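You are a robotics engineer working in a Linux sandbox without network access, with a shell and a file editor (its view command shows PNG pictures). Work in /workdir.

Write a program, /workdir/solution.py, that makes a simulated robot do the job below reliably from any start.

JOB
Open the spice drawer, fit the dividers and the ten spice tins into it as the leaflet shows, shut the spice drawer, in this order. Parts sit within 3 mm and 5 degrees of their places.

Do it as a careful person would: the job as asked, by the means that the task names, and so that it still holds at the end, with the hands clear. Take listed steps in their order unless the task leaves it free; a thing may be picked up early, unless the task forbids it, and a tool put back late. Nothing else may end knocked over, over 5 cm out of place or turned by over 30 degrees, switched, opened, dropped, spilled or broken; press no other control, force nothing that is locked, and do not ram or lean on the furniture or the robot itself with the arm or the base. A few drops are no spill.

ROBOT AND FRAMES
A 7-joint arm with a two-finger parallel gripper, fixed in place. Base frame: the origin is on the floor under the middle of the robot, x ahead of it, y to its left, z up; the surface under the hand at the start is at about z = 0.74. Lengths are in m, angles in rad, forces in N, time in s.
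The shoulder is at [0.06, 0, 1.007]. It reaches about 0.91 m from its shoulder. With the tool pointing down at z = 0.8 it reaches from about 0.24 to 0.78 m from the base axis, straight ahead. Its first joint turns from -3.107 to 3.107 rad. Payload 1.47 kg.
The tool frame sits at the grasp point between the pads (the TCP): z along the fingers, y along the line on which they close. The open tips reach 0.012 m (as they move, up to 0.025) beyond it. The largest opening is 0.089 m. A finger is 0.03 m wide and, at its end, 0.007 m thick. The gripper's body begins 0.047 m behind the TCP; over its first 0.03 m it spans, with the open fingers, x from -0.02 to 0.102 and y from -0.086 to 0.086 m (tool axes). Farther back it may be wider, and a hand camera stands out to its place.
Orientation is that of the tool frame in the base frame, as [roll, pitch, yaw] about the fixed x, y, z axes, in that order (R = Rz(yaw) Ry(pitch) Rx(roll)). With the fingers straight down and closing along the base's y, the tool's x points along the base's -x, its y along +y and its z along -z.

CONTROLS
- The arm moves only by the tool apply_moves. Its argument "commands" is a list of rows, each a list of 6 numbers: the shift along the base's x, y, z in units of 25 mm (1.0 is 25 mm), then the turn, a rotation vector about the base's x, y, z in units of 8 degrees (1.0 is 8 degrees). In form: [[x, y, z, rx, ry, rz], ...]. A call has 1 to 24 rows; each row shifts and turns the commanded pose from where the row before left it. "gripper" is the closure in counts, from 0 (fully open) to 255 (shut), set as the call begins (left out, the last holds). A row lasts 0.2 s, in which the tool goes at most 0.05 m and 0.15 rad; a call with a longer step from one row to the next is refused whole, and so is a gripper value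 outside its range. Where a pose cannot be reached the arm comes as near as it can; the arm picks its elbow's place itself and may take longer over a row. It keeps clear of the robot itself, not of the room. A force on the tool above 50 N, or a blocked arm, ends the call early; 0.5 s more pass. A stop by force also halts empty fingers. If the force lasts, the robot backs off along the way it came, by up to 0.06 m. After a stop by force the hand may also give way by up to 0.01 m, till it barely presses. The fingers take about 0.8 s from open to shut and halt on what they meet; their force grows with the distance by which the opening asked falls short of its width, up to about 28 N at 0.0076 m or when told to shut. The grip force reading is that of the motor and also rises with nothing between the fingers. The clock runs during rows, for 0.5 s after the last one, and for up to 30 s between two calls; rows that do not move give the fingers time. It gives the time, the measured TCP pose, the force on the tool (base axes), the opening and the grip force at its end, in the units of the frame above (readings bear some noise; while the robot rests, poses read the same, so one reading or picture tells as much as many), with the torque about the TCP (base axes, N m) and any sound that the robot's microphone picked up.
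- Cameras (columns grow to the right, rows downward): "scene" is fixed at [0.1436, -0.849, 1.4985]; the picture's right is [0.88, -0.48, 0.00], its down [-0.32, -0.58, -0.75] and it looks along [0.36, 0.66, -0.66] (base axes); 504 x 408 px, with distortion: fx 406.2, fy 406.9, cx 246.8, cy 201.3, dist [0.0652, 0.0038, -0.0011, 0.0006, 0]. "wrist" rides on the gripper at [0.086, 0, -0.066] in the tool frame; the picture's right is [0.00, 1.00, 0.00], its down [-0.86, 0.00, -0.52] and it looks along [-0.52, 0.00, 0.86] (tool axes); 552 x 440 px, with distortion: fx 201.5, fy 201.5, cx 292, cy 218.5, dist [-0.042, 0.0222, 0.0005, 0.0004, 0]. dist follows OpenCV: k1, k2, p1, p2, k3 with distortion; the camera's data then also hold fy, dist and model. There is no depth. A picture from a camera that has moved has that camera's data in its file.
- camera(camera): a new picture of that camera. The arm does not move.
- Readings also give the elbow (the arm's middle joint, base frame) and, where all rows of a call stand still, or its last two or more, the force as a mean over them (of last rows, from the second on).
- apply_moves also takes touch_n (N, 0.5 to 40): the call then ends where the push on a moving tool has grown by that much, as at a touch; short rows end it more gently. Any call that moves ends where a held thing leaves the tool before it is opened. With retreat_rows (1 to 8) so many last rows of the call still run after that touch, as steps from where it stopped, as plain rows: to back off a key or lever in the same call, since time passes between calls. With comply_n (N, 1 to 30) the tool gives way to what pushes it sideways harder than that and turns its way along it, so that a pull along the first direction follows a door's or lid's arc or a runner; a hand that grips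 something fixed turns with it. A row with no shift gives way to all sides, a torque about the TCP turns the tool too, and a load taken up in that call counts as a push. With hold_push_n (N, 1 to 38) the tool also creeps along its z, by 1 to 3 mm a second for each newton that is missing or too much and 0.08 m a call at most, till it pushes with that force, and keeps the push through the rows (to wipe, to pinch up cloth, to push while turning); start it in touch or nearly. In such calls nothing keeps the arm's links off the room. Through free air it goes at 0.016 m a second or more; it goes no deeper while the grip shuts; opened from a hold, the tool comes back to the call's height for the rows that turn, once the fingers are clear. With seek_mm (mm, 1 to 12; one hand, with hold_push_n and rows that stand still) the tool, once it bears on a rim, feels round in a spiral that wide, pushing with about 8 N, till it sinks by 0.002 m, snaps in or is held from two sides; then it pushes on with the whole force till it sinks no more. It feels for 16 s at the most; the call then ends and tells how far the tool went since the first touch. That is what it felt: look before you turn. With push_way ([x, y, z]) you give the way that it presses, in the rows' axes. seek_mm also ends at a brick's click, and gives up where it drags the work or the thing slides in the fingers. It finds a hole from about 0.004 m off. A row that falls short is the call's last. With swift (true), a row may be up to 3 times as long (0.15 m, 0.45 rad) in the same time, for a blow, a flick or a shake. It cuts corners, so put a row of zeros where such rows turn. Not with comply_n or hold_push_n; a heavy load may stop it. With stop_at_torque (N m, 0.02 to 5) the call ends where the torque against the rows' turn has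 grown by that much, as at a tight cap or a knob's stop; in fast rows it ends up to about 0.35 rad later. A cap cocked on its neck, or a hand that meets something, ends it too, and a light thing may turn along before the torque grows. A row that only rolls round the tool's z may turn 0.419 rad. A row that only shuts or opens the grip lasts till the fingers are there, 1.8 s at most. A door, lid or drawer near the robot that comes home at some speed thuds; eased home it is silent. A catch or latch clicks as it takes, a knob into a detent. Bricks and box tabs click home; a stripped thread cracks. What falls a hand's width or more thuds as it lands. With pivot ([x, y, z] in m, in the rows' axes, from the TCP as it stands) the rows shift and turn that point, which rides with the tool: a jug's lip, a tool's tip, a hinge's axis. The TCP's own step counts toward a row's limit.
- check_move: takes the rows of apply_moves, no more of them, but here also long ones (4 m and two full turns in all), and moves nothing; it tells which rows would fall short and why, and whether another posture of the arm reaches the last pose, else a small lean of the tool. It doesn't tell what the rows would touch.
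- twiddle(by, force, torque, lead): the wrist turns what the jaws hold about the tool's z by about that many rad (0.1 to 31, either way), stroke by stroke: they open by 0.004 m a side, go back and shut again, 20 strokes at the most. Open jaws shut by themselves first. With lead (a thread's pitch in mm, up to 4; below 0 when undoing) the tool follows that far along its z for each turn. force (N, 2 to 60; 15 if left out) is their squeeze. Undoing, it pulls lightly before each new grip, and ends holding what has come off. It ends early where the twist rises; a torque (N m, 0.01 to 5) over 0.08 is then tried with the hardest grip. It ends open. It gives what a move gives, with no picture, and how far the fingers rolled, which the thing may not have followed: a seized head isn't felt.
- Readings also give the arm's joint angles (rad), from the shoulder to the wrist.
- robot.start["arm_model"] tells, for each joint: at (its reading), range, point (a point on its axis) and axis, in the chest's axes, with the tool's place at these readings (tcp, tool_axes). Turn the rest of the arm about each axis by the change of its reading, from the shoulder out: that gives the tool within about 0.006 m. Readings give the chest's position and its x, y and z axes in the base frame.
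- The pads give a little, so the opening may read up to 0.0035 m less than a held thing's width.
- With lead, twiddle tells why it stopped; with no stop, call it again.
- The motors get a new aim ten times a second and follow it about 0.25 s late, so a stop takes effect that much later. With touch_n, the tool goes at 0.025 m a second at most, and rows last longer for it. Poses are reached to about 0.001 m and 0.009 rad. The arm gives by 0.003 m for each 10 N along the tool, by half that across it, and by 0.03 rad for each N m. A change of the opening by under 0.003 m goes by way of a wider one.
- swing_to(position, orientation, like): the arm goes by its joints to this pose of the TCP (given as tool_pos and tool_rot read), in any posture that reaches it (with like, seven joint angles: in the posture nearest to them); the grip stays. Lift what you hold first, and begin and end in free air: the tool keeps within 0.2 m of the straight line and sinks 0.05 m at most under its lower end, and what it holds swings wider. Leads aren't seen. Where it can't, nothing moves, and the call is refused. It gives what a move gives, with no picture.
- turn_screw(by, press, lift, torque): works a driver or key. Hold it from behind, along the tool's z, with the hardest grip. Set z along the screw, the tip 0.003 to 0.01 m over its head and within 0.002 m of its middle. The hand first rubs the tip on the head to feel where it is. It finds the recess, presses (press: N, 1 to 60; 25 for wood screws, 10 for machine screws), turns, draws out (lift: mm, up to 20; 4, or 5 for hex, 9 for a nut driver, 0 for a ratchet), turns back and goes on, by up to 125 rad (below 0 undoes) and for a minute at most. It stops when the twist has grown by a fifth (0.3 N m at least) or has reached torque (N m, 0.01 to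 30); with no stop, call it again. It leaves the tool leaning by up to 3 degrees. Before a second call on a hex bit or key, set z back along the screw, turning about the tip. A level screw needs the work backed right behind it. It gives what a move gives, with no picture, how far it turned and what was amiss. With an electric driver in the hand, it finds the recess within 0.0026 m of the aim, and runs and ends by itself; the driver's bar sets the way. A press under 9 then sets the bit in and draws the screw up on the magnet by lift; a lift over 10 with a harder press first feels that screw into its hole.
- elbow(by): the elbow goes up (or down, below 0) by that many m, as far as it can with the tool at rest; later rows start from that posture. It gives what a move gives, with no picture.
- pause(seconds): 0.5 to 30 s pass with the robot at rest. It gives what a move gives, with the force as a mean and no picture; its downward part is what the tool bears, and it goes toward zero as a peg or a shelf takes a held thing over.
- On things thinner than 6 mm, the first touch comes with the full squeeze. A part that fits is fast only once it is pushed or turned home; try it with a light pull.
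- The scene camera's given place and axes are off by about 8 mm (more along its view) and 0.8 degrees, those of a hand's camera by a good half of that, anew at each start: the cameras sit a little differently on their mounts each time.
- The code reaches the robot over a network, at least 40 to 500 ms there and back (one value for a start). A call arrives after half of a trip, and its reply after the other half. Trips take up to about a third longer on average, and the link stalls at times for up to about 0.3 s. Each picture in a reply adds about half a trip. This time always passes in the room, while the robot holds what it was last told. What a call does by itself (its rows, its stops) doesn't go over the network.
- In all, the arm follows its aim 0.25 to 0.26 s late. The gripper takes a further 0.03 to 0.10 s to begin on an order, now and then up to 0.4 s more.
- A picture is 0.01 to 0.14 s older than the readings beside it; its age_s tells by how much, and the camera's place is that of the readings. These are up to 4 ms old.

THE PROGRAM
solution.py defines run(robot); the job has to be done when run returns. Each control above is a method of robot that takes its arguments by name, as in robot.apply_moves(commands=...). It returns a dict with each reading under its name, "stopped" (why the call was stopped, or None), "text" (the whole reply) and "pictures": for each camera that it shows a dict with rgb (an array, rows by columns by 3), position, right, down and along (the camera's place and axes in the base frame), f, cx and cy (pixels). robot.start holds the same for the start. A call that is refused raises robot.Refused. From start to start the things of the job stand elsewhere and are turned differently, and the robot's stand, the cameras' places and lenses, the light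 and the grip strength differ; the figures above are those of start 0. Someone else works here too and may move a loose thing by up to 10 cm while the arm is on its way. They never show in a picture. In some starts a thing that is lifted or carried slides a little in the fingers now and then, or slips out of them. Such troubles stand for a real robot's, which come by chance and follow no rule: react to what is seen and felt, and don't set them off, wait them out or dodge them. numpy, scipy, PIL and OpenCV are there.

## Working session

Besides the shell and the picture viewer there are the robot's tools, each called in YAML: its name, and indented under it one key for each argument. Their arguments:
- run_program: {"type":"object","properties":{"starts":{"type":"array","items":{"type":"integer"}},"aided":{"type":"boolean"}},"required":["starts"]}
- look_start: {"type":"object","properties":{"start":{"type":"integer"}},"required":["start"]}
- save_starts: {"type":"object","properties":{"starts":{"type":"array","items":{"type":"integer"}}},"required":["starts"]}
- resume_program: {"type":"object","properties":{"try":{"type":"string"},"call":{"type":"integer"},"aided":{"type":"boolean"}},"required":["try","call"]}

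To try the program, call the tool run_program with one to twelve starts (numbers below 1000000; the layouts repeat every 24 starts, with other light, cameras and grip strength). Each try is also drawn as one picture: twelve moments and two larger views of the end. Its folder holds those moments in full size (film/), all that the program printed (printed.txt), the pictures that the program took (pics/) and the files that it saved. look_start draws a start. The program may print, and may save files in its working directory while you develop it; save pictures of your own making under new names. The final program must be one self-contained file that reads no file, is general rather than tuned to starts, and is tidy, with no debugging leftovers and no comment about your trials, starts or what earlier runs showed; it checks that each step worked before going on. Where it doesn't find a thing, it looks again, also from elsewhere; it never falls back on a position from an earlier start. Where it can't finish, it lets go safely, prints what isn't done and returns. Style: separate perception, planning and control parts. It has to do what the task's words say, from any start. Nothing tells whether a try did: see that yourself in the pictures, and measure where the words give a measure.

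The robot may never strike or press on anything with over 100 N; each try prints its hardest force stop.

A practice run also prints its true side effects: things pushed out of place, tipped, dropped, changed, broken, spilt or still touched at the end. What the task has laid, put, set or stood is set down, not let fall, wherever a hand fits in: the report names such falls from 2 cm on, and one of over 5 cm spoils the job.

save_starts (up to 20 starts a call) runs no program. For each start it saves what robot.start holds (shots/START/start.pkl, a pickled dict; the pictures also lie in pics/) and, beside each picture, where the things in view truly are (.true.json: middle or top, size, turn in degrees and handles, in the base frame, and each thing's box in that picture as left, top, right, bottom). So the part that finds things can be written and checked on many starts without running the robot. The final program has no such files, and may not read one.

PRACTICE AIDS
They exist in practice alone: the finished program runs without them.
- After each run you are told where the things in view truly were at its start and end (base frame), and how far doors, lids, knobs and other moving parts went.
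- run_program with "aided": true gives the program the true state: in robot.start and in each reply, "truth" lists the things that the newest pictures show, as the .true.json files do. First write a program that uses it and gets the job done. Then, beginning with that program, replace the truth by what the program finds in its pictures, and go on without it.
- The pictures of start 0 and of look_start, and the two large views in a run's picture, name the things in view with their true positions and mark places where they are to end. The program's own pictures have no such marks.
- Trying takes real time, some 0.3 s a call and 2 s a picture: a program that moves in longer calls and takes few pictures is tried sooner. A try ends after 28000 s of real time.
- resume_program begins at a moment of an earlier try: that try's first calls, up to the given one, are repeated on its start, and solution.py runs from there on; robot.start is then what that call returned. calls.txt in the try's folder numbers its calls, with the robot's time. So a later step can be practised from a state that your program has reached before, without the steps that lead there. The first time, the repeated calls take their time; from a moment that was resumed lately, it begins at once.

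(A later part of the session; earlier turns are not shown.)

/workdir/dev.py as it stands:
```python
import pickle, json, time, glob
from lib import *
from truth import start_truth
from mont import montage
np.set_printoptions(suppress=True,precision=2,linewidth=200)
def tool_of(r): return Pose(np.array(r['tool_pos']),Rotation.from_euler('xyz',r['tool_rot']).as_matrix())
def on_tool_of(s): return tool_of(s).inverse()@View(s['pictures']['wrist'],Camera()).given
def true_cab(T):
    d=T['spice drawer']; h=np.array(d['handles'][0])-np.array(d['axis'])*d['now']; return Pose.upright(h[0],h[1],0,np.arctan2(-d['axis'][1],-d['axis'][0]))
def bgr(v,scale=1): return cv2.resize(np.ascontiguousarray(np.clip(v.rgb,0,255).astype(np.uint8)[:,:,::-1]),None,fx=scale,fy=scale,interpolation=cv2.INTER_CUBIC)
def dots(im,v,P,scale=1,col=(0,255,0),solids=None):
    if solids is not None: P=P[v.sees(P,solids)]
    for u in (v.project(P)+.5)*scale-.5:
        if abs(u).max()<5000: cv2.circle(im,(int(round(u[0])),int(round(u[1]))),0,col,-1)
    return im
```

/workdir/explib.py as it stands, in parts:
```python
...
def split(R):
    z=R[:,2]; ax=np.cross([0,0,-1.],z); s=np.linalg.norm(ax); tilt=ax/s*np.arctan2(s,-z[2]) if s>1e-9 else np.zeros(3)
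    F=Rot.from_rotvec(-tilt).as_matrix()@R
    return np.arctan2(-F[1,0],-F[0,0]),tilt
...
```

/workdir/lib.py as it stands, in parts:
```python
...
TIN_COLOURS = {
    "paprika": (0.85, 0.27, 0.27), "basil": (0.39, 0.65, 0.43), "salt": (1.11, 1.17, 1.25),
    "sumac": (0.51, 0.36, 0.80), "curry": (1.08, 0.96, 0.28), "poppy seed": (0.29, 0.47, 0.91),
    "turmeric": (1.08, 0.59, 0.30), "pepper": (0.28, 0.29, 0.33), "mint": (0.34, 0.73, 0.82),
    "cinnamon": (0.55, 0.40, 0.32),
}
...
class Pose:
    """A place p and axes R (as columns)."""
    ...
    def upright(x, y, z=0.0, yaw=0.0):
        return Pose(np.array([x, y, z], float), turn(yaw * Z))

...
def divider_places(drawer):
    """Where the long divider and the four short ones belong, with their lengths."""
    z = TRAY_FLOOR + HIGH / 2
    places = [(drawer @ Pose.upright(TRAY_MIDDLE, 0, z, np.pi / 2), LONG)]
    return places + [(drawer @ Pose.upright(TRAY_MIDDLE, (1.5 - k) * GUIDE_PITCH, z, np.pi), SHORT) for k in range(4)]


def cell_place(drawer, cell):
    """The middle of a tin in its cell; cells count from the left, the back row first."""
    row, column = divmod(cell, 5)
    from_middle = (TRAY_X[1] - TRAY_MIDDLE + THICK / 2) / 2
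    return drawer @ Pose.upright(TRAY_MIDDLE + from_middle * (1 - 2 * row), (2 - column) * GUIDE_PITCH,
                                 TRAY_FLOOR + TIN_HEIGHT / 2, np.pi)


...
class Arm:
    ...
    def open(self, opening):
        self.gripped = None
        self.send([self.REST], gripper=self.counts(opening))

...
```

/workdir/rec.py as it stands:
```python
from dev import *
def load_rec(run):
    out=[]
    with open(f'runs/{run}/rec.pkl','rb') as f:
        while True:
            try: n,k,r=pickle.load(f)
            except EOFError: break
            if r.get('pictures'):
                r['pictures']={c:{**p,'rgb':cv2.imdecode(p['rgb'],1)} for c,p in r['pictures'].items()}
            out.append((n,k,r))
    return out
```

run_program:
  starts: [24,28,30,32,33,35,37,39,42,44,118,47]
  aided: true

```text
start 24: the program ran to its end; ended at 648 s after 380 calls; force stops 0; side effects: none; picture: runs/012_start24/film.png
truly, at the start (base frame, m): spice drawer middle [0.698, -0.07, 0.781], slid to 0.0 (shut 0.0, open 0.175); long divider middle [0.519, 0.369, 0.768], turned -26.0 degrees; short divider middle [0.501, 0.331, 0.768], turned -26.0 degrees; short divider middle [0.483, 0.293, 0.768], turned -26.0 degrees; short divider middle [0.465, 0.255, 0.768], turned -26.0 degrees; short divider middle [0.447, 0.217, 0.768], turned -26.0 degrees; paprika tin middle [0.439, -0.053, 0.77], turned 43.0 degrees; basil tin middle [0.497, -0.48, 0.77], turned -6.0 degrees; salt tin middle [0.568, -0.375, 0.77], turned -175.0 degrees; sumac tin middle [0.816, -0.407, 0.77], turned -45.0 degrees; curry tin middle [0.472, -0.166, 0.77], turned 40.0 degrees; poppy seed tin middle [0.444, -0.343, 0.77], turned -164.0 degrees; turmeric tin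 middle [0.663, -0.535, 0.77], turned 93.0 degrees; pepper tin middle [0.447, -0.267, 0.77], turned -113.0 degrees; mint tin middle [0.411, -0.54, 0.77], turned -148.0 degrees; cinnamon tin middle [0.672, -0.372, 0.77], turned 156.0 degrees
truly, at the end (base frame, m): spice drawer middle [0.698, -0.07, 0.781], slid to 0.0 (shut 0.0, open 0.175)
truly, parts that move: spice drawer slides from 0 (shut) to 175 (open) mm: 0 at the start, 0 to 175 on the way, 0 at the end
Done: look over the table
Done: clear the drawer's way
Done: open the drawer
Done: fit the dividers
Done: fit the tins
Done: shut the drawer
Done: put the rack back
calls 380

start 28: the program ran to its end; ended at 675 s after 332 calls; force stops 0; side effects: none; picture: runs/012_start28/film.png
truly, at the start (base frame, m): spice drawer middle [0.648, 0.08, 0.781], slid to 0.0 (shut 0.0, open 0.175); long divider middle [0.504, 0.445, 0.768], turned -14.0 degrees; short divider middle [0.494, 0.404, 0.768], turned -14.0 degrees; short divider middle [0.484, 0.363, 0.768], turned -14.0 degrees; short divider middle [0.474, 0.322, 0.768], turned -14.0 degrees; short divider middle [0.464, 0.282, 0.768], turned -14.0 degrees; paprika tin middle [0.507, 0.055, 0.77], turned -153.0 degrees; basil tin middle [0.582, -0.431, 0.77], turned -122.0 degrees; salt tin middle [0.438, 0.162, 0.77], turned -159.0 degrees; sumac tin middle [0.407, -0.266, 0.77], turned -25.0 degrees; curry tin middle [0.501, -0.371, 0.77], turned -171.0 degrees; poppy seed tin middle [0.581, -0.354, 0.77], turned 178.0 degrees; turmeric tin middle [0.351, 0.041, 0.77], turned 177.0 degrees; pepper tin middle [0.573, -0.142, 0.77], turned 81.0 degrees; mint tin middle [0.66, -0.299, 0.77], turned 97.0 degrees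; cinnamon tin middle [0.443, -0.178, 0.77], turned 75.0 degrees
truly, at the end (base frame, m): spice drawer middle [0.648, 0.08, 0.781], slid to 0.0 (shut 0.0, open 0.175); divider rack middle [0.484, 0.364, 0.75], turned -104.0 degrees; leaflet middle [0.824, 0.504, 0.873], turned -93.0 degrees
truly, parts that move: spice drawer slides from 0 (shut) to 175 (open) mm: 0 at the start, 0 to 175 on the way, 0 at the end
Done: look over the table
Done: clear the drawer's way
Done: open the drawer
Done: fit the dividers
Done: fit the tins
Done: shut the drawer
Done: put the rack back
calls 332

start 30: the program ran to its end; ended at 377 s after 184 calls; force stops 0; side effects: none; picture: runs/012_start30/film.png
truly, at the start (base frame, m): spice drawer middle [0.402, 0.515, 0.781], slid to 0.0 (shut 0.0, open 0.175); long divider middle [-0.019, 0.75, 0.768], turned 60.0 degrees; short divider middle [0.018, 0.729, 0.768], turned 60.0 degrees; short divider middle [0.054, 0.708, 0.768], turned 60.0 degrees; short divider middle [0.09, 0.686, 0.768], turned 60.0 degrees; short divider middle [0.126, 0.665, 0.768], turned 60.0 degrees; paprika tin middle [0.56, 0.056, 0.77], turned -133.0 degrees; basil tin middle [0.591, 0.239, 0.77], turned 83.0 degrees; salt tin middle [0.459, 0.297, 0.77], turned -134.0 degrees; sumac tin middle [0.235, 0.331, 0.77], turned -101.0 degrees; curry tin middle [0.691, 0.275, 0.77], turned 34.0 degrees; poppy seed tin middle [0.73, 0.121, 0.77], turned 108.0 degrees; turmeric tin middle [0.51, 0.164, 0.77], turned -8.0 degrees; pepper tin middle [0.394, 0.146, 0.77], turned 58.0 degrees; mint tin middle [0.609, -0.04, 0.77], turned -96.0 degrees; cinnamon tin middle [0.254, 0.461, 0.77], turned 108.0 degrees
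truly, at the end (base frame, m): spice drawer middle [0.281, 0.394, 0.781], slid to 0.1702 (shut 0.0, open 0.175); long divider middle [0.305, 0.418, 0.782], turned -45.0 degrees; short divider middle [0.236, 0.485, 0.782], turned 45.0 degrees; short divider middle [0.282, 0.44, 0.782], turned 45.0 degrees; short divider middle [0.327, 0.395, 0.782], turned 45.0 degrees; short divider middle [0.098, 0.617, 0.767], turned 59.0 degrees; paprika tin middle [0.56, 0.056, 0.77], turned -133.0 degrees; basil tin middle [0.591, 0.239, 0.77], turned 83.0 degrees; salt tin middle [0.494, 0.265, 0.77], turned -139.0 degrees; sumac tin middle [0.059, 0.415, 0.77], turned -73.0 degrees; curry tin middle [0.691, 0.275, 0.77], turned 34.0 degrees; poppy seed tin middle [0.73, 0.121, 0.77], turned 108.0 degrees; turmeric tin middle [0.51, 0.164, 0.77], turned -8.0 degrees; pepper tin middle [0.394, 0.146, 0.77], turned 58.0 degrees; mint tin middle [0.609, -0.04, 0.77], turned -96.0 degrees; cinnamon tin middle [0.105, 0.557, 0.77], turned 127.0 degrees
truly, parts that move: spice drawer slides from 0 (shut) to 175 (open) mm: 0 at the start, 0 to 175 on the way, 170.2 at the end
Done: look over the table
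Done: clear the drawer's way
Done: open the drawer
Stopped, as a divider cannot be grasped. Not done: fit the dividers; fit the tins; shut the drawer; put the rack back
calls 184

start 32: the program ran to its end; ended at 870 s after 442 calls; force stops 0; side effects: none; picture: runs/012_start32/film.png
truly, at the start (base frame, m): spice drawer middle [0.698, -0.02, 0.781], slid to 0.0 (shut 0.0, open 0.175); long divider middle [0.526, 0.296, 0.768], turned -1.0 degrees; short divider middle [0.526, 0.254, 0.768], turned -1.0 degrees; short divider middle [0.526, 0.212, 0.768], turned -1.0 degrees; short divider middle [0.525, 0.17, 0.768], turned -1.0 degrees; short divider middle [0.525, 0.128, 0.768], turned -1.0 degrees; paprika tin middle [0.692, -0.465, 0.77], turned 115.0 degrees; basil tin middle [0.411, -0.476, 0.77], turned 26.0 degrees; salt tin middle [0.573, -0.526, 0.77], turned -103.0 degrees; sumac tin middle [0.628, -0.295, 0.77], turned 72.0 degrees; curry tin middle [0.558, -0.038, 0.77], turned -56.0 degrees; poppy seed tin middle [0.585, -0.414, 0.77], turned 102.0 degrees; turmeric tin middle [0.541, -0.209, 0.77], turned -34.0 degrees; pepper tin middle [0.428, -0.161, 0.77], turned 107.0 degrees; mint tin middle [0.543, -0.295, 0.77], turned -71.0 degrees; cinnamon tin middle [0.452, -0.243, 0.77], turned -88.0 degrees
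truly, at the end (base frame, m): spice drawer middle [0.698, -0.02, 0.781], slid to -0.0 (shut 0.0, open 0.175); divider rack middle [0.521, 0.213, 0.75], turned -90.0 degrees; leaflet middle [0.848, 0.399, 0.873], turned -94.0 degrees
truly, parts that move: spice drawer slides from 0 (shut) to 175 (open) mm: 0 at the start, 0 to 175 on the way, -0 at the end
Done: look over the table
Done: clear the drawer's way
Done: open the drawer
Done: fit the dividers
Done: fit the tins
Done: shut the drawer
Done: put the rack back
calls 442

start 33: the program ran to its end; ended at 236 s after 102 calls; force stops 0; side effects: none; picture: runs/012_start33/film.png
truly, at the start (base frame, m): spice drawer middle [0.331, 0.585, 0.781], slid to 0.0 (shut 0.0, open 0.175); long divider middle [-0.013, 0.733, 0.768], turned 34.0 degrees; short divider middle [0.011, 0.698, 0.768], turned 34.0 degrees; short divider middle [0.035, 0.663, 0.768], turned 34.0 degrees; short divider middle [0.058, 0.629, 0.768], turned 34.0 degrees; short divider middle [0.082, 0.594, 0.768], turned 34.0 degrees; paprika tin middle [0.562, 0.401, 0.77], turned 24.0 degrees; basil tin middle [0.255, 0.292, 0.77], turned 65.0 degrees; salt tin middle [0.513, 0.281, 0.77], turned -161.0 degrees; sumac tin middle [0.432, 0.246, 0.77], turned -140.0 degrees; curry tin middle [0.674, 0.256, 0.77], turned 128.0 degrees; poppy seed tin middle [0.659, 0.149, 0.77], turned -45.0 degrees; turmeric tin middle [0.197, 0.352, 0.77], turned 168.0 degrees; pepper tin middle [0.456, 0.117, 0.77], turned 138.0 degrees; mint tin middle [0.523, 0.045, 0.77], turned 89.0 degrees; cinnamon tin middle [0.186, 0.541, 0.77], turned -16.0 degrees
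truly, at the end (base frame, m): spice drawer middle [0.207, 0.462, 0.781], slid to 0.1749 (shut 0.0, open 0.175); long divider middle [0.23, 0.485, 0.782], turned -45.0 degrees; short divider middle [-0.025, 0.733, 0.768], turned 46.0 degrees; short divider middle [0.005, 0.704, 0.768], turned 46.0 degrees; short divider middle [0.036, 0.675, 0.768], turned 46.0 degrees; short divider middle [0.066, 0.646, 0.768], turned 46.0 degrees; paprika tin middle [0.562, 0.401, 0.77], turned 24.0 degrees; basil tin middle [0.287, 0.245, 0.77], turned 56.0 degrees; salt tin middle [0.513, 0.281, 0.77], turned -161.0 degrees; sumac tin middle [0.432, 0.246, 0.77], turned -140.0 degrees; curry tin middle [0.674, 0.256, 0.77], turned 128.0 degrees; poppy seed tin middle [0.659, 0.149, 0.77], turned -45.0 degrees; turmeric tin middle [0.358, 0.274, 0.77], turned 141.0 degrees; pepper tin middle [0.456, 0.117, 0.77], turned 138.0 degrees; mint tin middle [0.523, 0.045, 0.77], turned 89.0 degrees; cinnamon tin middle [-0.003, 0.521, 0.77], turned 18.0 degrees
truly, parts that move: spice drawer slides from 0 (shut) to 175 (open) mm: 0 at the start, 0 to 175 on the way, 174.9 at the end
Done: look over the table
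Done: clear the drawer's way
Done: open the drawer
Stopped, as a divider could not be fitted. Not done: fit the dividers; fit the tins; shut the drawer; put the rack back
calls 102

start 35: the program ran to its end; ended at 225 s after 116 calls; force stops 0; side effects: none; picture: runs/012_start35/film.png
truly, at the start (base frame, m): spice drawer middle [0.698, 0.03, 0.781], slid to 0.0 (shut 0.0, open 0.175); long divider middle [0.572, 0.476, 0.768], turned -8.0 degrees; short divider middle [0.566, 0.434, 0.768], turned -8.0 degrees; short divider middle [0.56, 0.393, 0.768], turned -8.0 degrees; short divider middle [0.555, 0.351, 0.768], turned -8.0 degrees; short divider middle [0.549, 0.31, 0.768], turned -8.0 degrees; paprika tin middle [0.491, -0.379, 0.77], turned 157.0 degrees; basil tin middle [0.657, -0.209, 0.77], turned 67.0 degrees; salt tin middle [0.559, -0.104, 0.77], turned -48.0 degrees; sumac tin middle [0.466, 0.049, 0.77], turned -142.0 degrees; curry tin middle [0.626, -0.285, 0.77], turned -61.0 degrees; poppy seed tin middle [0.842, -0.263, 0.77], turned 13.0 degrees; turmeric tin middle [0.585, -0.475, 0.77], turned -46.0 degrees; pepper tin middle [0.665, -0.395, 0.77], turned -28.0 degrees; mint tin middle [0.431, -0.175, 0.77], turned 64.0 degrees; cinnamon tin middle [0.507, -0.182, 0.77], turned -82.0 degrees
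truly, at the end (base frame, m): spice drawer middle [0.523, 0.03, 0.781], slid to 0.175 (shut 0.0, open 0.175); long divider middle [0.573, 0.458, 0.763], turned -6.0 degrees; short divider middle [0.566, 0.433, 0.768], turned -8.0 degrees; short divider middle [0.56, 0.393, 0.768], turned -8.0 degrees; short divider middle [0.555, 0.351, 0.768], turned -8.0 degrees; short divider middle [0.549, 0.31, 0.768], turned -8.0 degrees; paprika tin middle [0.491, -0.379, 0.77], turned 157.0 degrees; basil tin middle [0.657, -0.209, 0.77], turned 67.0 degrees; salt tin middle [0.577, -0.231, 0.77], turned -127.0 degrees; sumac tin middle [0.388, 0.201, 0.77], turned -117.0 degrees; curry tin middle [0.626, -0.285, 0.77], turned -61.0 degrees; poppy seed tin middle [0.556, -0.312, 0.77], turned 7.0 degrees; mint tin middle [0.431, -0.175, 0.77], turned 64.0 degrees; cinnamon tin middle [0.507, -0.21, 0.77], turned -85.0 degrees; divider rack middle [0.56, 0.393, 0.75], turned -98.0 degrees; leaflet middle [0.91, 0.45, 0.873], turned -91.0 degrees
truly, parts that move: spice drawer slides from 0 (shut) to 175 (open) mm: 0 at the start, 0 to 175 on the way, 175 at the end
Done: look over the table
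Done: clear the drawer's way
Done: open the drawer
Stopped, as a divider could not be fitted. Not done: fit the dividers; fit the tins; shut the drawer; put the rack back
calls 116

start 37: the program ran to its end; ended at 274 s after 115 calls; force stops 0; side effects: none; picture: runs/012_start37/film.png
truly, at the start (base frame, m): spice drawer middle [0.598, 0.13, 0.781], slid to 0.0 (shut 0.0, open 0.175); long divider middle [0.456, 0.521, 0.768], turned -3.0 degrees; short divider middle [0.454, 0.479, 0.768], turned -3.0 degrees; short divider middle [0.452, 0.437, 0.768], turned -3.0 degrees; short divider middle [0.451, 0.396, 0.768], turned -3.0 degrees; short divider middle [0.449, 0.354, 0.768], turned -3.0 degrees; paprika tin middle [0.32, -0.045, 0.77], turned -49.0 degrees; basil tin middle [0.475, -0.059, 0.77], turned 167.0 degrees; salt tin middle [0.286, -0.132, 0.77], turned 57.0 degrees; sumac tin middle [0.465, 0.178, 0.77], turned -160.0 degrees; curry tin middle [0.352, 0.229, 0.77], turned 170.0 degrees; poppy seed tin middle [0.554, -0.239, 0.77], turned -102.0 degrees; turmeric tin middle [0.351, -0.247, 0.77], turned -41.0 degrees; pepper tin middle [0.401, -0.465, 0.77], turned -111.0 degrees; mint tin middle [0.411, -0.381, 0.77], turned 166.0 degrees; cinnamon tin middle [0.374, 0.152, 0.77], turned 85.0 degrees
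truly, at the end (base frame, m): spice drawer middle [0.598, 0.13, 0.781], slid to 0.0 (shut 0.0, open 0.175); long divider middle [0.456, 0.521, 0.768], turned -3.0 degrees; short divider middle [0.454, 0.479, 0.768], turned -3.0 degrees; short divider middle [0.452, 0.437, 0.768], turned -3.0 degrees; short divider middle [0.451, 0.396, 0.768], turned -3.0 degrees; short divider middle [0.449, 0.354, 0.768], turned -3.0 degrees; paprika tin middle [0.32, -0.045, 0.77], turned -49.0 degrees; basil tin middle [0.477, -0.11, 0.77], turned 160.0 degrees; salt tin middle [0.286, -0.132, 0.77], turned 57.0 degrees; sumac tin middle [0.566, 0.39, 0.77], turned -44.0 degrees; curry tin middle [0.336, 0.359, 0.77], turned 177.0 degrees; poppy seed tin middle [0.554, -0.239, 0.77], turned -102.0 degrees; turmeric tin middle [0.351, -0.247, 0.77], turned -41.0 degrees; pepper tin middle [0.401, -0.465, 0.77], turned -111.0 degrees; mint tin middle [0.411, -0.381, 0.77], turned 166.0 degrees; cinnamon tin middle [0.287, 0.302, 0.77], turned 82.0 degrees
truly, parts that move: spice drawer slides from 0 (shut) to 175 (open) mm: 0 at the start, 0 to 0 on the way, 0 at the end
Done: look over the table
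Stopped, as no sight of: sumac. Not done: clear the drawer's way; open the drawer; fit the dividers; fit the tins; shut the drawer; put the rack back
calls 115

start 39: the program ran to its end; ended at 427 s after 216 calls; force stops 0; side effects: none; picture: runs/012_start39/film.png
truly, at the start (base frame, m): spice drawer middle [0.648, -0.02, 0.781], slid to 0.0 (shut 0.0, open 0.175); long divider middle [0.502, 0.395, 0.768], turned -13.0 degrees; short divider middle [0.493, 0.354, 0.768], turned -13.0 degrees; short divider middle [0.483, 0.313, 0.768], turned -13.0 degrees; short divider middle [0.473, 0.272, 0.768], turned -13.0 degrees; short divider middle [0.464, 0.231, 0.768], turned -13.0 degrees; paprika tin middle [0.459, -0.353, 0.77], turned -104.0 degrees; basil tin middle [0.497, -0.004, 0.77], turned -7.0 degrees; salt tin middle [0.506, -0.182, 0.77], turned 117.0 degrees; sumac tin middle [0.387, -0.065, 0.77], turned 84.0 degrees; curry tin middle [0.728, -0.266, 0.77], turned 169.0 degrees; poppy seed tin middle [0.572, -0.287, 0.77], turned -72.0 degrees; turmeric tin middle [0.651, -0.361, 0.77], turned -51.0 degrees; pepper tin middle [0.582, -0.555, 0.77], turned 128.0 degrees; mint tin middle [0.545, -0.418, 0.77], turned -76.0 degrees; cinnamon tin middle [0.364, -0.219, 0.77], turned -155.0 degrees
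truly, at the end (base frame, m): spice drawer middle [0.48, -0.02, 0.781], slid to 0.1684 (shut 0.0, open 0.175); long divider middle [0.513, -0.02, 0.782], turned -90.0 degrees; short divider middle [0.513, 0.077, 0.782], turned 0.0 degrees; short divider middle [0.512, 0.012, 0.782], turned 0.0 degrees; short divider middle [0.513, -0.052, 0.782], turned 0.0 degrees; short divider middle [0.512, -0.116, 0.782], turned 0.0 degrees; paprika tin middle [0.459, -0.353, 0.77], turned -104.0 degrees; basil tin middle [0.368, 0.171, 0.77], turned 67.0 degrees; salt tin middle [0.496, -0.289, 0.77], turned 135.0 degrees; sumac tin middle [0.426, -0.262, 0.77], turned 60.0 degrees; curry tin middle [0.664, -0.281, 0.77], turned 176.0 degrees; poppy seed tin middle [0.572, -0.287, 0.77], turned -72.0 degrees; turmeric tin middle [0.651, -0.361, 0.77], turned -51.0 degrees; pepper tin middle [0.518, -0.489, 0.77], turned 98.0 degrees; mint tin middle [0.545, -0.418, 0.77], turned -76.0 degrees; cinnamon tin middle [0.364, -0.219, 0.77], turned -155.0 degrees
truly, parts that move: spice drawer slides from 0 (shut) to 175 (open) mm: 0 at the start, 0 to 175 on the way, 168.4 at the end
Done: look over the table
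Done: clear the drawer's way
Done: open the drawer
Stopped, as a divider could not be fitted. Not done: fit the dividers; fit the tins; shut the drawer; put the rack back
calls 216

start 42: the program ran to its end; ended at 400 s after 186 calls; force stops 0; side effects: none; picture: runs/012_start42/film.png
truly, at the start (base frame, m): spice drawer middle [0.648, -0.02, 0.781], slid to 0.0 (shut 0.0, open 0.175); long divider middle [0.497, 0.351, 0.768], turned -9.0 degrees; short divider middle [0.49, 0.31, 0.768], turned -9.0 degrees; short divider middle [0.483, 0.268, 0.768], turned -9.0 degrees; short divider middle [0.477, 0.227, 0.768], turned -9.0 degrees; short divider middle [0.47, 0.185, 0.768], turned -9.0 degrees; paprika tin middle [0.351, -0.461, 0.77], turned 4.0 degrees; basil tin middle [0.501, -0.213, 0.77], turned -101.0 degrees; salt tin middle [0.409, 0.095, 0.77], turned -123.0 degrees; sumac tin middle [0.37, -0.264, 0.77], turned -151.0 degrees; curry tin middle [0.483, 0.017, 0.77], turned -179.0 degrees; poppy seed tin middle [0.711, -0.339, 0.77], turned 150.0 degrees; turmeric tin middle [0.617, -0.505, 0.77], turned 151.0 degrees; pepper tin middle [0.463, -0.511, 0.77], turned 4.0 degrees; mint tin middle [0.511, -0.411, 0.77], turned -163.0 degrees; cinnamon tin middle [0.607, -0.393, 0.77], turned 34.0 degrees
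truly, at the end (base frame, m): spice drawer middle [0.475, -0.02, 0.781], slid to 0.173 (shut 0.0, open 0.175); long divider middle [0.506, -0.023, 0.805], turned -91.0 degrees; short divider middle [0.474, 0.342, 0.768], turned -9.0 degrees; short divider middle [0.467, 0.3, 0.768], turned -9.0 degrees; short divider middle [0.461, 0.259, 0.768], turned -9.0 degrees; short divider middle [0.454, 0.217, 0.768], turned -9.0 degrees; paprika tin middle [0.351, -0.461, 0.77], turned 4.0 degrees; basil tin middle [0.518, -0.259, 0.77], turned -93.0 degrees; salt tin middle [0.356, 0.171, 0.77], turned -108.0 degrees; sumac tin middle [0.37, -0.264, 0.77], turned -151.0 degrees; curry tin middle [0.574, 0.242, 0.77], turned -107.0 degrees; poppy seed tin middle [0.658, -0.31, 0.77], turned 120.0 degrees; turmeric tin middle [0.527, -0.482, 0.77], turned 54.0 degrees; pepper tin middle [0.463, -0.511, 0.77], turned 4.0 degrees; mint tin middle [0.511, -0.411, 0.77], turned -163.0 degrees; cinnamon tin middle [0.607, -0.393, 0.77], turned 34.0 degrees
truly, parts that move: spice drawer slides from 0 (shut) to 175 (open) mm: 0 at the start, 0 to 175 on the way, 173 at the end
Done: look over the table
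Done: clear the drawer's way
Done: open the drawer
Stopped, as a divider could not be fitted. Not done: fit the dividers; fit the tins; shut the drawer; put the rack back
calls 186

start 44: the program ran to its end; ended at 227 s after 111 calls; force stops 0; side effects: none; picture: runs/012_start44/film.png
truly, at the start (base frame, m): spice drawer middle [0.648, 0.03, 0.781], slid to 0.0 (shut 0.0, open 0.175); long divider middle [0.501, 0.354, 0.768], turned 4.0 degrees; short divider middle [0.504, 0.312, 0.768], turned 4.0 degrees; short divider middle [0.507, 0.27, 0.768], turned 4.0 degrees; short divider middle [0.51, 0.228, 0.768], turned 4.0 degrees; short divider middle [0.513, 0.186, 0.768], turned 4.0 degrees; paprika tin middle [0.534, -0.4, 0.77], turned 83.0 degrees; basil tin middle [0.45, -0.078, 0.77], turned -138.0 degrees; salt tin middle [0.353, -0.206, 0.77], turned -37.0 degrees; sumac tin middle [0.556, -0.249, 0.77], turned 40.0 degrees; curry tin middle [0.525, -0.52, 0.77], turned -147.0 degrees; poppy seed tin middle [0.396, -0.43, 0.77], turned -10.0 degrees; turmeric tin middle [0.446, -0.264, 0.77], turned 68.0 degrees; pepper tin middle [0.362, -0.01, 0.77], turned -67.0 degrees; mint tin middle [0.791, -0.283, 0.77], turned 178.0 degrees; cinnamon tin middle [0.565, -0.159, 0.77], turned 123.0 degrees
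truly, at the end (base frame, m): spice drawer middle [0.648, 0.03, 0.781], slid to 0.0 (shut 0.0, open 0.175); long divider middle [0.516, 0.424, 0.768], turned 4.0 degrees; short divider middle [0.519, 0.382, 0.768], turned 4.0 degrees; short divider middle [0.522, 0.34, 0.768], turned 4.0 degrees; short divider middle [0.525, 0.298, 0.768], turned 4.0 degrees; short divider middle [0.528, 0.256, 0.768], turned 4.0 degrees; paprika tin middle [0.534, -0.4, 0.77], turned 83.0 degrees; basil tin middle [0.498, -0.209, 0.77], turned -152.0 degrees; salt tin middle [0.353, -0.206, 0.77], turned -37.0 degrees; sumac tin middle [0.556, -0.249, 0.77], turned 40.0 degrees; curry tin middle [0.525, -0.52, 0.77], turned -147.0 degrees; poppy seed tin middle [0.396, -0.43, 0.77], turned -10.0 degrees; turmeric tin middle [0.446, -0.264, 0.77], turned 68.0 degrees; pepper tin middle [0.337, 0.201, 0.77], turned -29.0 degrees; mint tin middle [0.791, -0.283, 0.77], turned 178.0 degrees; cinnamon tin middle [0.565, -0.159, 0.77], turned 123.0 degrees
truly, parts that move: spice drawer slides from 0 (shut) to 175 (open) mm: 0 at the start, 0 to 0 on the way, 0 at the end
Done: look over the table
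Stopped, as the cinnamon tin could not be gripped. Not done: clear the drawer's way; open the drawer; fit the dividers; fit the tins; shut the drawer; put the rack back
calls 111

start 118: the program ran to its end; ended at 588 s after 298 calls; force stops 0; side effects: none; picture: runs/012_start118/film.png
truly, at the start (base frame, m): spice drawer middle [0.648, 0.08, 0.781], slid to 0.0 (shut 0.0, open 0.175); long divider middle [0.485, 0.528, 0.768], turned -4.0 degrees; short divider middle [0.482, 0.486, 0.768], turned -4.0 degrees; short divider middle [0.479, 0.444, 0.768], turned -4.0 degrees; short divider middle [0.477, 0.402, 0.768], turned -4.0 degrees; short divider middle [0.474, 0.36, 0.768], turned -4.0 degrees; paprika tin middle [0.542, -0.451, 0.77], turned 34.0 degrees; basil tin middle [0.682, -0.207, 0.77], turned 97.0 degrees; salt tin middle [0.409, -0.353, 0.77], turned 158.0 degrees; sumac tin middle [0.518, -0.151, 0.77], turned 132.0 degrees; curry tin middle [0.38, -0.052, 0.77], turned 116.0 degrees; poppy seed tin middle [0.541, -0.228, 0.77], turned 105.0 degrees; turmeric tin middle [0.321, -0.308, 0.77], turned 62.0 degrees; pepper tin middle [0.43, -0.261, 0.77], turned 68.0 degrees; mint tin middle [0.545, -0.33, 0.77], turned -120.0 degrees; cinnamon tin middle [0.393, -0.456, 0.77], turned -66.0 degrees
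truly, at the end (base frame, m): spice drawer middle [0.648, 0.08, 0.781], slid to 0.0 (shut 0.0, open 0.175)
truly, parts that move: spice drawer slides from 0 (shut) to 175 (open) mm: 0 at the start, 0 to 175 on the way, 0 at the end
Done: look over the table
Done: clear the drawer's way
Done: open the drawer
Done: fit the dividers
Done: fit the tins
Done: shut the drawer
Done: put the rack back
calls 298

start 47: the program ran to its end; ended at 596 s after 345 calls; force stops 0; side effects: none; picture: runs/012_start47/film.png
truly, at the start (base frame, m): spice drawer middle [0.648, -0.07, 0.781], slid to 0.0 (shut 0.0, open 0.175); long divider middle [0.49, 0.321, 0.768], turned 4.0 degrees; short divider middle [0.493, 0.279, 0.768], turned 4.0 degrees; short divider middle [0.496, 0.238, 0.768], turned 4.0 degrees; short divider middle [0.499, 0.196, 0.768], turned 4.0 degrees; short divider middle [0.502, 0.154, 0.768], turned 4.0 degrees; paprika tin middle [0.559, -0.273, 0.77], turned 176.0 degrees; basil tin middle [0.395, -0.016, 0.77], turned 88.0 degrees; salt tin middle [0.575, -0.433, 0.77], turned -26.0 degrees; sumac tin middle [0.339, -0.466, 0.77], turned -165.0 degrees; curry tin middle [0.402, -0.548, 0.77], turned -132.0 degrees; poppy seed tin middle [0.428, -0.171, 0.77], turned -37.0 degrees; turmeric tin middle [0.577, -0.349, 0.77], turned 52.0 degrees; pepper tin middle [0.361, -0.347, 0.77], turned -12.0 degrees; mint tin middle [0.746, -0.442, 0.77], turned -86.0 degrees; cinnamon tin middle [0.454, -0.335, 0.77], turned -112.0 degrees
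truly, at the end (base frame, m): spice drawer middle [0.648, -0.07, 0.781], slid to 0.0 (shut 0.0, open 0.175); divider rack middle [0.496, 0.238, 0.75], turned -86.0 degrees
truly, parts that move: spice drawer slides from 0 (shut) to 175 (open) mm: 0 at the start, 0 to 175 on the way, 0 at the end
Done: look over the table
Done: clear the drawer's way
Done: open the drawer
Done: fit the dividers
Done: fit the tins
Done: shut the drawer
Done: put the rack back
calls 345
```

```bash
cd /workdir; python slips.py $(ls -d runs/012* | cut -d/ -f2) 2>&1 | cut -c1-200; cat > fin.py <<'E'
import sys,re,numpy as np
from lib import *
for f in sys.argv[1:]:
    L=[l for l in open(f+'/dev.txt') if l.startswith('FINAL')]
    if not L: continue
    D=Pose.upright(0,0); out=[]; names=list(TIN_COLOURS)
    for l in L[-15:]:
        m=re.match(r'FINAL (.*) \[(.*)\] (\S+) (\S+)',l); p=np.array(m[2].split(),float)
        if 'tin' in m[1]: e=p-cell_place(D,names.index(m[1][:-4])).p*1e3
        else: e=min((p-q.p*1e3 for q,_ in divider_places(D)),key=np.linalg.norm)
        out.append(f"{m[1][:3]}({e[0]:.1f},{e[1]:.1f},{e[2]:.0f};{m[3]})")
    print(f[-8:],len(L),' '.join(out))
E
python fin.py runs/012*; for d in runs/012*; do echo $d $(grep -c "> place_tin" $d/dev.txt) $(grep "< tin_miss" $d/dev.txt | awk '$3<0.02{printf "%.1f ", $3*1000}'); done
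```

```text
012_start118 grips 16
012_start24 147 short divider lift# 9 dt 5.1 rows 16 dz 103 slide [-0.49  0.69  2.56] tilt 3 w 0.0058  landed 
012_start24 318 turmeric tin lift# 20 dt 4.3 rows 18 dz 99 slide [ 0.25 -0.18  2.5 ] tilt 0 w 0.0448  landed 
012_start24 grips 23
012_start28 100 short divider lift# 6 dt 5.2 rows 14 dz 101 slide [-0.51  0.16  3.31] tilt 4 w 0.0058  landed 
012_start28 198 basil tin lift# 11 dt 5.8 rows 24 dz 99 slide [-0.19  0.43  4.  ] tilt 0 w 0.0448  landed 
012_start28 grips 19
012_start30 78 long divider lift# 4 dt 6.5 rows 20 dz 102 slide [-0.57 -0.48  2.9 ] tilt 2 w 0.006  landed 
012_start30 179 short divider lift# 8 dt 3.7 rows 17 dz 119 slide [-37.64 -56.08 119.65] tilt 7 w 0.0002 stopped in row 8: the held thing left the too landed [-28. -48.  -1.]
012_start30 grips 8
012_start32 grips 22
012_start33 grips 5
012_start35 64 poppy seed tin lift# 5 dt 4.0 rows 15 dz 26 slide [-13.28   0.67  22.22] tilt 0 w 0.034  landed 
012_start35 99 long divider lift# 6 dt 3.3 rows 19 dz 128 slide [ -5.79 -24.65 133.6 ] tilt 90 w 0.0 stopped in row 7: the held thing left the too landed [  1. -18.  -5.]
012_start35 grips 6
012_start37 60 sumac tin lift# 4 dt 2.8 rows 24 dz 126 slide [-23.84   8.84 125.87] tilt 0 w 0.0002 stopped in row 9: the held thing left the too landed [-4. 11.  0.]
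012_start37 grips 5
012_start39 68 curry tin lift# 4 dt 3.2 rows 11 dz 27 slide [-1.88  0.55  6.78] tilt 0 w 0.0448  landed 
012_start39 grips 10
012_start42 41 curry tin lift# 3 dt 3.7 rows 16 dz 127 slide [-139.84  -20.74  126.71] tilt 0 w 0.0001 stopped in row 14: the held thing left the to landed [35. 84.  0.]
012_start42 55 basil tin lift# 4 dt 2.2 rows 6 dz 26 slide [ -4.44 -15.29  25.72] tilt 0 w 0.0001  landed [ 11. -33.   0.]
012_start42 78 turmeric tin lift# 6 dt 3.6 rows 15 dz 33 slide [-10.02 -38.17  31.95] tilt 0 w 0.0002 stopped in row 13: the held thing left the to landed [-41.  15.   0.]
012_start42 152 long divider lift# 10 dt 6.0 rows 18 dz 102 slide [-0.02 -0.52  3.5 ] tilt 0 w 0.0061  landed 
012_start42 grips 10
012_start44 grips 3
012_start47 grips 20
start118 15 lon(0.3,0.6,0;0) sho(0.4,0.3,0;0) sho(0.4,0.5,0;0) sho(0.3,0.7,0;0) sho(0.3,0.9,0;0) pap(-0.8,0.1,0;0) bas(1.2,0.3,0;0) sal(0.1,-0.5,0;0) sum(1.1,0.7,0;0) cur(-0.1,-0.1,0;0) pop(0.8,0.2,0;0) tur(-0.3,1.4,0;0) pep(0.5,0.6,0;0) min(0.5,-0.2,0;0) cin(0.5,-0.0,0;0)
_start24 15 lon(1.2,-0.6,0;0) sho(0.3,0.1,0;0) sho(0.2,0.3,0;0) sho(1.1,0.5,0;0) sho(1.0,0.7,0;0) pap(1.2,-0.1,0;0) bas(1.1,3.1,0;0) sal(-0.1,1.3,0;0) sum(1.8,-0.5,0;0) cur(1.8,-1.3,0;0) pop(0.7,0.0,0;0) tur(1.5,0.2,0;0) pep(1.5,0.4,0;0) min(1.3,0.6,0;0) cin(2.2,-1.2,0;0)
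_start28 15 lon(0.9,0.4,0;0) sho(1.0,1.1,0;0) sho(0.9,0.3,0;0) sho(0.8,0.5,0;0) sho(0.7,0.7,0;0) pap(1.8,0.9,0;0) bas(0.8,2.1,0;0) sal(-0.3,-0.7,0;0) sum(1.6,-0.5,0;0) cur(0.4,-0.3,0;0) pop(1.3,0.0,0;0) tur(1.2,0.2,0;0) pep(1.2,0.4,0;0) min(1.0,2.6,0;0) cin(1.0,-0.2,0;0)
_start32 15 lon(0.4,0.3,0;0) sho(0.5,0.0,0;0) sho(0.4,0.2,0;0) sho(0.3,0.4,0;0) sho(0.3,0.6,0;0) pap(0.3,0.9,0;0) bas(-0.8,1.1,0;0) sal(1.2,0.3,0;0) sum(0.1,0.5,0;0) cur(0.9,-0.3,0;0) pop(-0.2,-0.1,0;0) tur(0.8,1.1,0;0) pep(0.7,0.3,0;0) min(0.5,0.5,0;0) cin(-0.5,-0.3,0;0)
_start47 15 lon(0.1,-0.6,0;0) sho(0.2,0.1,0;0) sho(0.1,0.3,0;0) sho(0.0,0.5,0;0) sho(-0.1,-0.3,0;0) pap(0.9,0.0,0;0) bas(0.9,0.2,0;0) sal(-0.2,0.4,0;0) sum(-0.2,0.6,0;0) cur(-0.3,0.8,0;0) pop(-0.5,0.1,0;0) tur(0.5,0.3,0;0) pep(0.3,-0.5,0;0) min(0.2,-0.3,0;0) cin(0.2,-0.1,0;0)
runs/012_start118 10 0.8 0.9 0.6 0.5 0.2 0.6 0.8 1.1 0.5 0.8
runs/012_start24 12 1.9 1.7 0.3 1.0 1.7 1.1 0.8 1.9 1.9 0.4 1.1 0.9 0.7 1.2
runs/012_start28 10 0.4 0.5 0.8 0.8 0.9 0.5 1.1 0.1 0.9 0.9
runs/012_start30 0
runs/012_start32 11 0.8 1.2 0.6 0.6 0.8 2.3 2.3 1.1 0.3 0.9 0.6 1.7
runs/012_start33 0
runs/012_start35 0
runs/012_start37 0
runs/012_start39 0
runs/012_start42 0
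runs/012_start44 0
runs/012_start47 11 1.9 1.9 1.2 0.4 0.6 0.4 0.9 0.2 0.8 0.5 0.9 0.6
```

View /workdir/runs/012_start24/film.png

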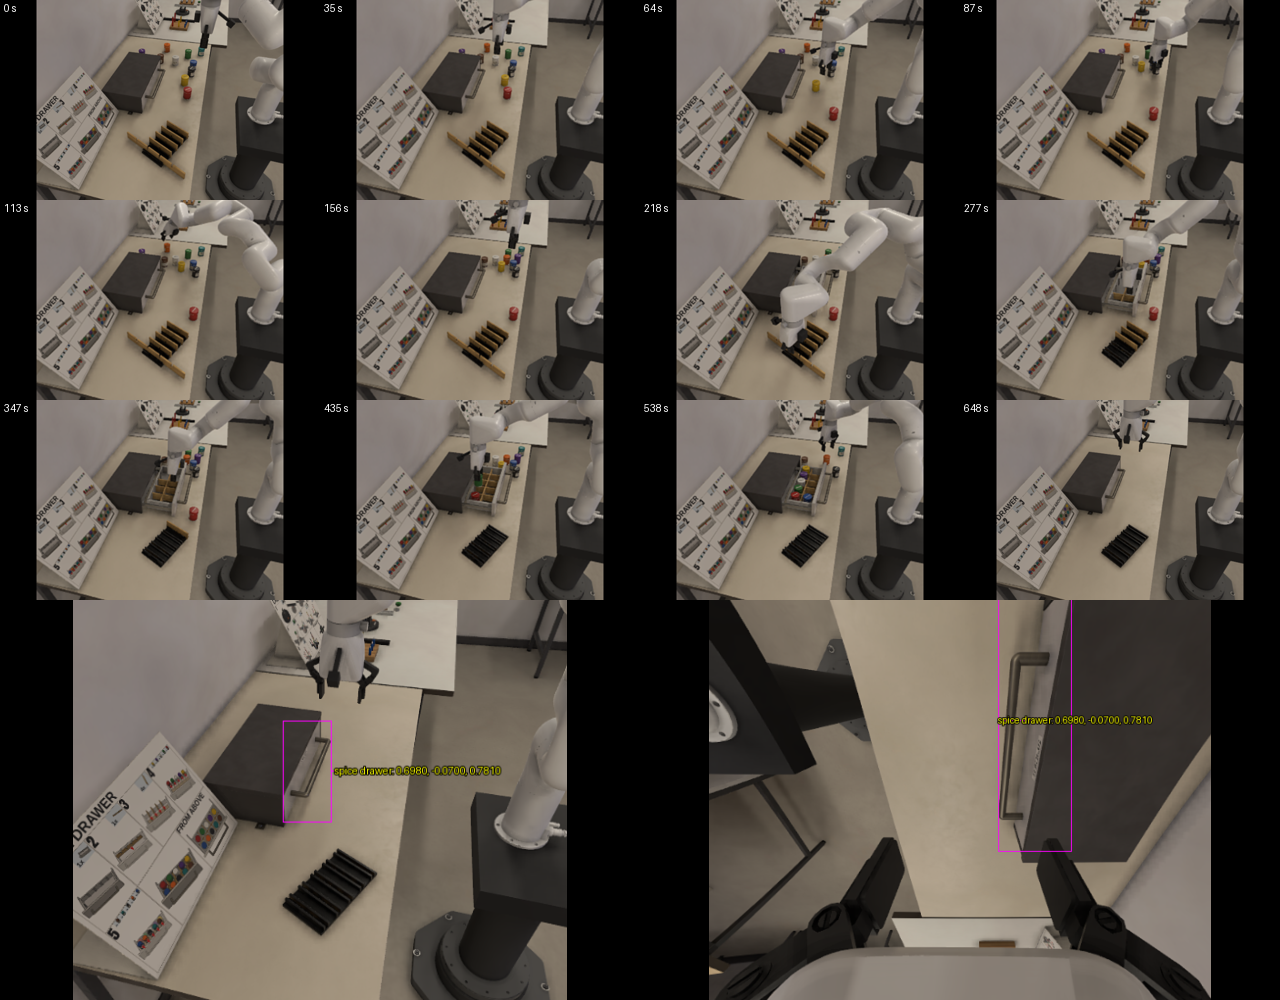

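```bash
cd /workdir && cat > moved.py <<'E'
from rec import *
import sys
R=load_rec(sys.argv[1]); last={}
for i,(n,k,r) in enumerate(R):
    for t in r.get('truth',[]):
        if sys.argv[2] in t['name']:
            c=np.array(t['centre'])*1e3
            if 'c' not in last or np.abs(c-last['c']).max()>0.5:
                if i>=int(sys.argv[3]): print(i,n,k.get('gripper'),c,t.get('tilt'),np.array(r.get('tool_pos',[0]))*1e3,r.get('width'))
            last['c']=c
E
python moved.py 012_start24 basil 235 | tail -8;  python moved.py 012_start28 basil 200 | tail -5; python moved.py 012_start28 mint 280 | tail -5; python moved.py 012_start24 cinna 360 | tail
```

```text
241 apply_moves None [595.  -5. 792.] 0 [593.8  -5.3 831.9] 0.0452
242 apply_moves None [593.  -5. 793.] 1 [592.4  -4.8 832.6] 0.0452
243 apply_moves 100 [593.  -5. 792.] 0 [592.5  -4.9 832.7] 0.054
257 apply_moves 100 [593.  -2. 792.] 0 [592.9 -68.4 833.2] 0.0541
322 apply_moves None [594.  -2. 792.] 0 [529.2  -5.6 835.3] 0.0448
372 apply_moves 255 [593.  -2. 792.] 0 [ 432.  -113.4  809.1] 0.0151
373 apply_moves None [754.  -2. 792.] 0 [ 593.7 -113.4  809.2] 0.0151
374 apply_moves None [763.  -2. 792.] 0 [ 601.8 -113.3  809. ] 0.0151
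217 apply_moves 100 [537. 146. 792.] 0 [537.   79.4 833.4] 0.0539
229 apply_moves None [538. 146. 792.] 0 [537.4  14.9 833.8] 0.0453
316 apply_moves 255 [537. 146. 792.] 0 [376.5 115.7 809.2] 0.0148
317 apply_moves None [704. 146. 792.] 0 [543.9 115.7 809.2] 0.0148
318 apply_moves None [712. 146. 792.] 0 [551.7 115.9 808.9] 0.0148
294 apply_moves None [474.  16. 792.] 0 [473.4  16.1 833.2] 0.0452
308 apply_moves 100 [474.  18. 792.] 0 [473.5 -48.5 832.7] 0.0541
316 apply_moves 255 [473.  18. 792.] 0 [376.5 115.7 809.2] 0.0148
317 apply_moves None [640.  18. 792.] 0 [543.9 115.7 809.2] 0.0148
318 apply_moves None [648.  18. 792.] 0 [551.7 115.9 808.9] 0.0148
360 apply_moves None [ 529. -199.  843.] 0 [ 528.5 -199.   885.6] 0.0457
361 apply_moves None [ 529. -198.  796.] 0 [ 528.7 -197.6  838.5] 0.0457
362 apply_moves None [ 531. -199.  792.] 0 [ 530.3 -198.9  834.7] 0.0457
372 apply_moves 255 [ 530. -199.  792.] 0 [ 432.  -113.4  809.1] 0.0151
373 apply_moves None [ 692. -199.  792.] 0 [ 593.7 -113.4  809.2] 0.0151
374 apply_moves None [ 700. -199.  792.] 0 [ 601.8 -113.3  809. ] 0.0151
```

```bash
cd /workdir && sh() { grep -v "measure_slide\|check_slide\|spot_rack\|spot_tin" runs/012_start$1/dev.txt | sed -n "/$2/,\$p" | cut -c1-$4 | sed 's/^ *//; s/ q3 [-0-9.]* q7 [-0-9.]*//' | head -$3; }; sh 33 "> fit_divider 1" 40 200; echo; sh 42 "> fit_divider 0" 45 200
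```

```text
> fit_divider 0 #145
> take_divider 4 #145
#146 t325 to [479.7 383.5 856.7] err [0.5 1.4 0.3] [-0.2 -0.1 -0. ] F[0.8, -0.4, 0.3] T[0.02, 0.02, 0.0] w27.6 
= locate_rack P[466.5 299.5   0. ]y-9.0 0.48 (0.9s)
= fit_standing_divider moved [0.4 0.4 0. ] -0.1 sup 0.89 err[-0.9 -0.2  0. ] (0.2s)
> take P[480.1 382.8 796.7]y-9.0 0.0060 0.0280 #147
#148 t328 to [480.1 382.8 826.7] err [-1.1  1.  -0.8] [-0.2  0.   0.1] F[0.2, -0.4, 0.4] T[0.02, 0.01, -0.01] w27.6 
#149 t330 to [480.1 382.8 796.7] err [ 0.3 -0.4  0. ] [-0.2 -0.1  0. ] F[-0.1, -0.1, -0.1] T[0.02, 0.0, 0.0] w27.6 
< take True
< take_divider P[-0.6  0.3 29.1]y180.0
#151 t333 to [480.2 382.8 821.7] err [0.8 0.1 0.4] [-0.1 -0.1  0. ] F[0.8, 0.0, -0.2] T[-0.01, 0.0, 0.01] w6.1 long divider in tool [-0.1 -0.1 29.1] tilt 0 
> insert_divider 0 P[-0.6  0.3 29.1]y180.0 #151
#152 t338 to [504.9 -20.8 899.1] err [0.7 0.2 0.5] [-0.2  0.1  0.2] F[0.1, -0.4, -0.9] T[0.0, -0.01, 0.01] w6.1 long divider in tool [ 0.2 -0.5 32.6] tilt 0 
> see_held_divider P[-0.6  0.3 29.1]y180.0 0.3130 #152
= fit_held moved [-0.3 -0.2  1.8] [ 0.  -5.2  0. ] sup 1.00 err[-0.4  0.2  5.4] (0.1s)
< see_held_divider P[-0.3  0.1 27.3]y180.0
#154 t340 to [504.3 -18.  866.7] err [ 1.  -0.2 -0.5] [ 0.1 -0.2  0.1] F[-0.1, 0.2, -0.8] T[-0.01, 0.01, -0.02] w6.1 long divider in tool [-0.1  0.4 32.3] tilt 5 
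#155 t346 to [504.3 -18.  846.7] err [ 0.4  0.4 -0.5] [ 0.1 -0.3 -0.1] F[0.3, -0.7, 0.1] T[-0.03, -0.01, -0.09] w6.1 long divider in tool [-0.6 -0.2 32.3] tilt 5 
> ease_in P[-0.3  0.1 27.3]y180.0 #155
#156 t347 to [504.4 -18.  845.9] err [ 0.4  0.7 -0.5] [-0.3 -0.2 -0. ] F[0.33, 0.37, 0.72] T[-0.15, 0.0, -0.11] w6.1 long divider in tool [-0.5 -0.1 32.5] tilt 5 
< ease_in True
#157 t349 to [504.4 -17.9 805.2] err [ 0.6  0.3 31.9] [-0.1 -0.2 -0. ] F[0.9, 1.1, 0.6] T[-0.05, 0.0, -0.06] w6.1 long divider in tool [ 0.3  0.1 32.3] tilt 9 STOP row 6: the fo
#158 t351 to [504.5 -17.8 805.2] err [ 0.9  0.1 31.9] [ 0.  -0.2 -0.1] F[0.1, -0.3, 0.5] T[0.02, 0.0, -0.07] w6.1 long divider in tool [ 0.3 -0.5 32.3] tilt 9 STOP row 3: the fo
#159 t352 to [504.7 -17.8 805.2] err [ 1.5  0.1 32.1] [0.1 0.1 0. ] F[1.4, -0.5, 0.3] T[-0.14, -0.04, -0.28] w6.1 long divider in tool [ 0.3  0.1 32.5] tilt 8 STOP row 3: the fo
#160 t354 to [505.1 -17.8 867.7] err [-0.7  0.2 -0.7] [0.2 0.2 0.2] F[0.1, -0.8, -0.4] T[-0.08, -0.04, -0.08] w6.1 long divider in tool [ 0.5  0.3 32.2] tilt 8 
#161 t355 to [504.3 -18.  897.2] err [-0.3  0.1  0.2] [0.2 0.1 0.4] F[-0.2, 0.1, -0.3] T[0.01, 0.01, -0.01] w6.1 long divider in tool [ 0.2 -0.1 32.5] tilt 8 
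> see_held_divider P[-0.3  0.1 27.3]y180.0 0.3130 #161
= fit_held moved [-0.3  0.1 -0.5] [-0.   3.4 -0. ] sup 0.98 err[-1.   1.2  4.4] (0.1s)
< see_held_divider P[-0.1  0.1 27.8]y-180.0
#163 t358 to [504.6 -19.4 867.3] err [-0.3 -0.3 -0.9] [ 0.2 -0.1 -0. ] F[-0.7, -0.1, -0.5] T[0.03, 0.0, 0.0] w6.1 long divider in tool [ 0.3  0.3 32.4] tilt 5 
#164 t362 to [504.6 -19.4 847.3] err [0.6 0.  8.1] [-0.1  0.  -0.1] F[1.4, 0.4, -0.7] T[0.04, -0.04, -0.14] w6.1 long divider in tool [ 0.5  0.1 32.4] tilt 5 STOP row 15: the fo
> ease_in P[-0.1  0.1 27.8]y-180.0 #164
#165 t364 to [504.7 -19.4 854.7] err [0.6 0.  0.7] [-0.1  0.  -0.1] F[0.81, 0.32, -0.75] T[0.03, -0.06, -0.14] w6.1 long divider in tool [ 0.5  0.2 32.4] tilt 5 
#166 t365 to [504.9 -19.4 853.3] err [0.2 0.4 0.3] [-0.1  0.  -0. ] F[1.31, -0.09, -0.18] T[0.03, -0.08, -0.17] w6.1 long divider in tool [-0.1  0.  32.6] tilt 5 
#167 t366 to [505.2 -19.3 851.9] err [0.2 0.3 0.5] [-0.1  0.   0.1] F[0.86, 0.28, -0.41] T[0.02, -0.05, -0.14] w6.1 long divider in tool [-0.1  0.4 32.4] tilt 5 
#168 t368 to [505.4 -19.2 850.4] err [0.3 0.1 1. ] [-0.1  0.   0.1] F[0.71, 0.24, -0.16] T[0.05, -0.03, -0.09] w6.1 long divider in tool [-0.2  0.6 32.4] tilt 5 
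#169 t369 to [505.6 -19.2 849.1] err [ 0.2  0.4 -0.2] [-0.2  0.1  0.2] F[0.93, 0.13, -0.45] T[0.03, -0.06, -0.08] w6.1 long divider in tool [ 0.  -0.3 31.9] tilt 5 
#170 t371 to [505.8 -19.1 847.6] err [-0.2  0.3  0.1] [-0.   0.1  0.1] F[0.09, 0.27, -0.51] T[0.03, -0.04, -0.05] w6.1 long divider in tool [ 0.1 -0.5 32.7] tilt 5 
< ease_in True
#171 t373 to [505.8 -19.1 805.8] err [-0.5  0.1 31. ] [-0.5  0.  -0.1] F[-0.5, -0.7, 0.4] T[0.22, -0.01, 0.01] w6.1 long divider in tool [ 0.6  0.2 31.9] tilt 9 STOP row 6: the 
#172 t374 to [505.8 -19.1 805.8] err [-0.4 -0.  31. ] [-0.1 -0.  -0.3] F[2.1, 1.9, -0.4] T[-0.12, -0.07, -0.14] w6.1 long divider in tool [ 0.7 -0.7 31.8] tilt 9 STOP row 3: the
#173 t376 to [505.8 -19.1 805.8] err [ 0.4 -0.1 30.9] [-0.1 -0.  -0.2] F[0.6, -0.1, 0.5] T[-0.03, -0.07, -0.1] w6.1 long divider in tool [ 0.6  0.1 31.7] tilt 9 STOP row 3: the 
#174 t377 to [505.8 -19.1 868.3] err [-0.6 -0.   0.1] [0.4 0.  0.3] F[0.6, -0.8, -1.1] T[-0.05, -0.01, 0.01] w6.1 long divider in tool [ 1.   0.1 31.4] tilt 8 
#175 t379 to [504.6 -19.4 897.8] err [-0.9 -0.2  0.6] [0.2 0.1 0.3] F[-0.2, -0.7, -0.6] T[0.02, -0.01, -0.03] w6.1 long divider in tool [ 1.4 -0.4 32.5] tilt 8 
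> see_held_divider P[-0.1  0.1 27.8]y-180.0 0.3130 #175
```

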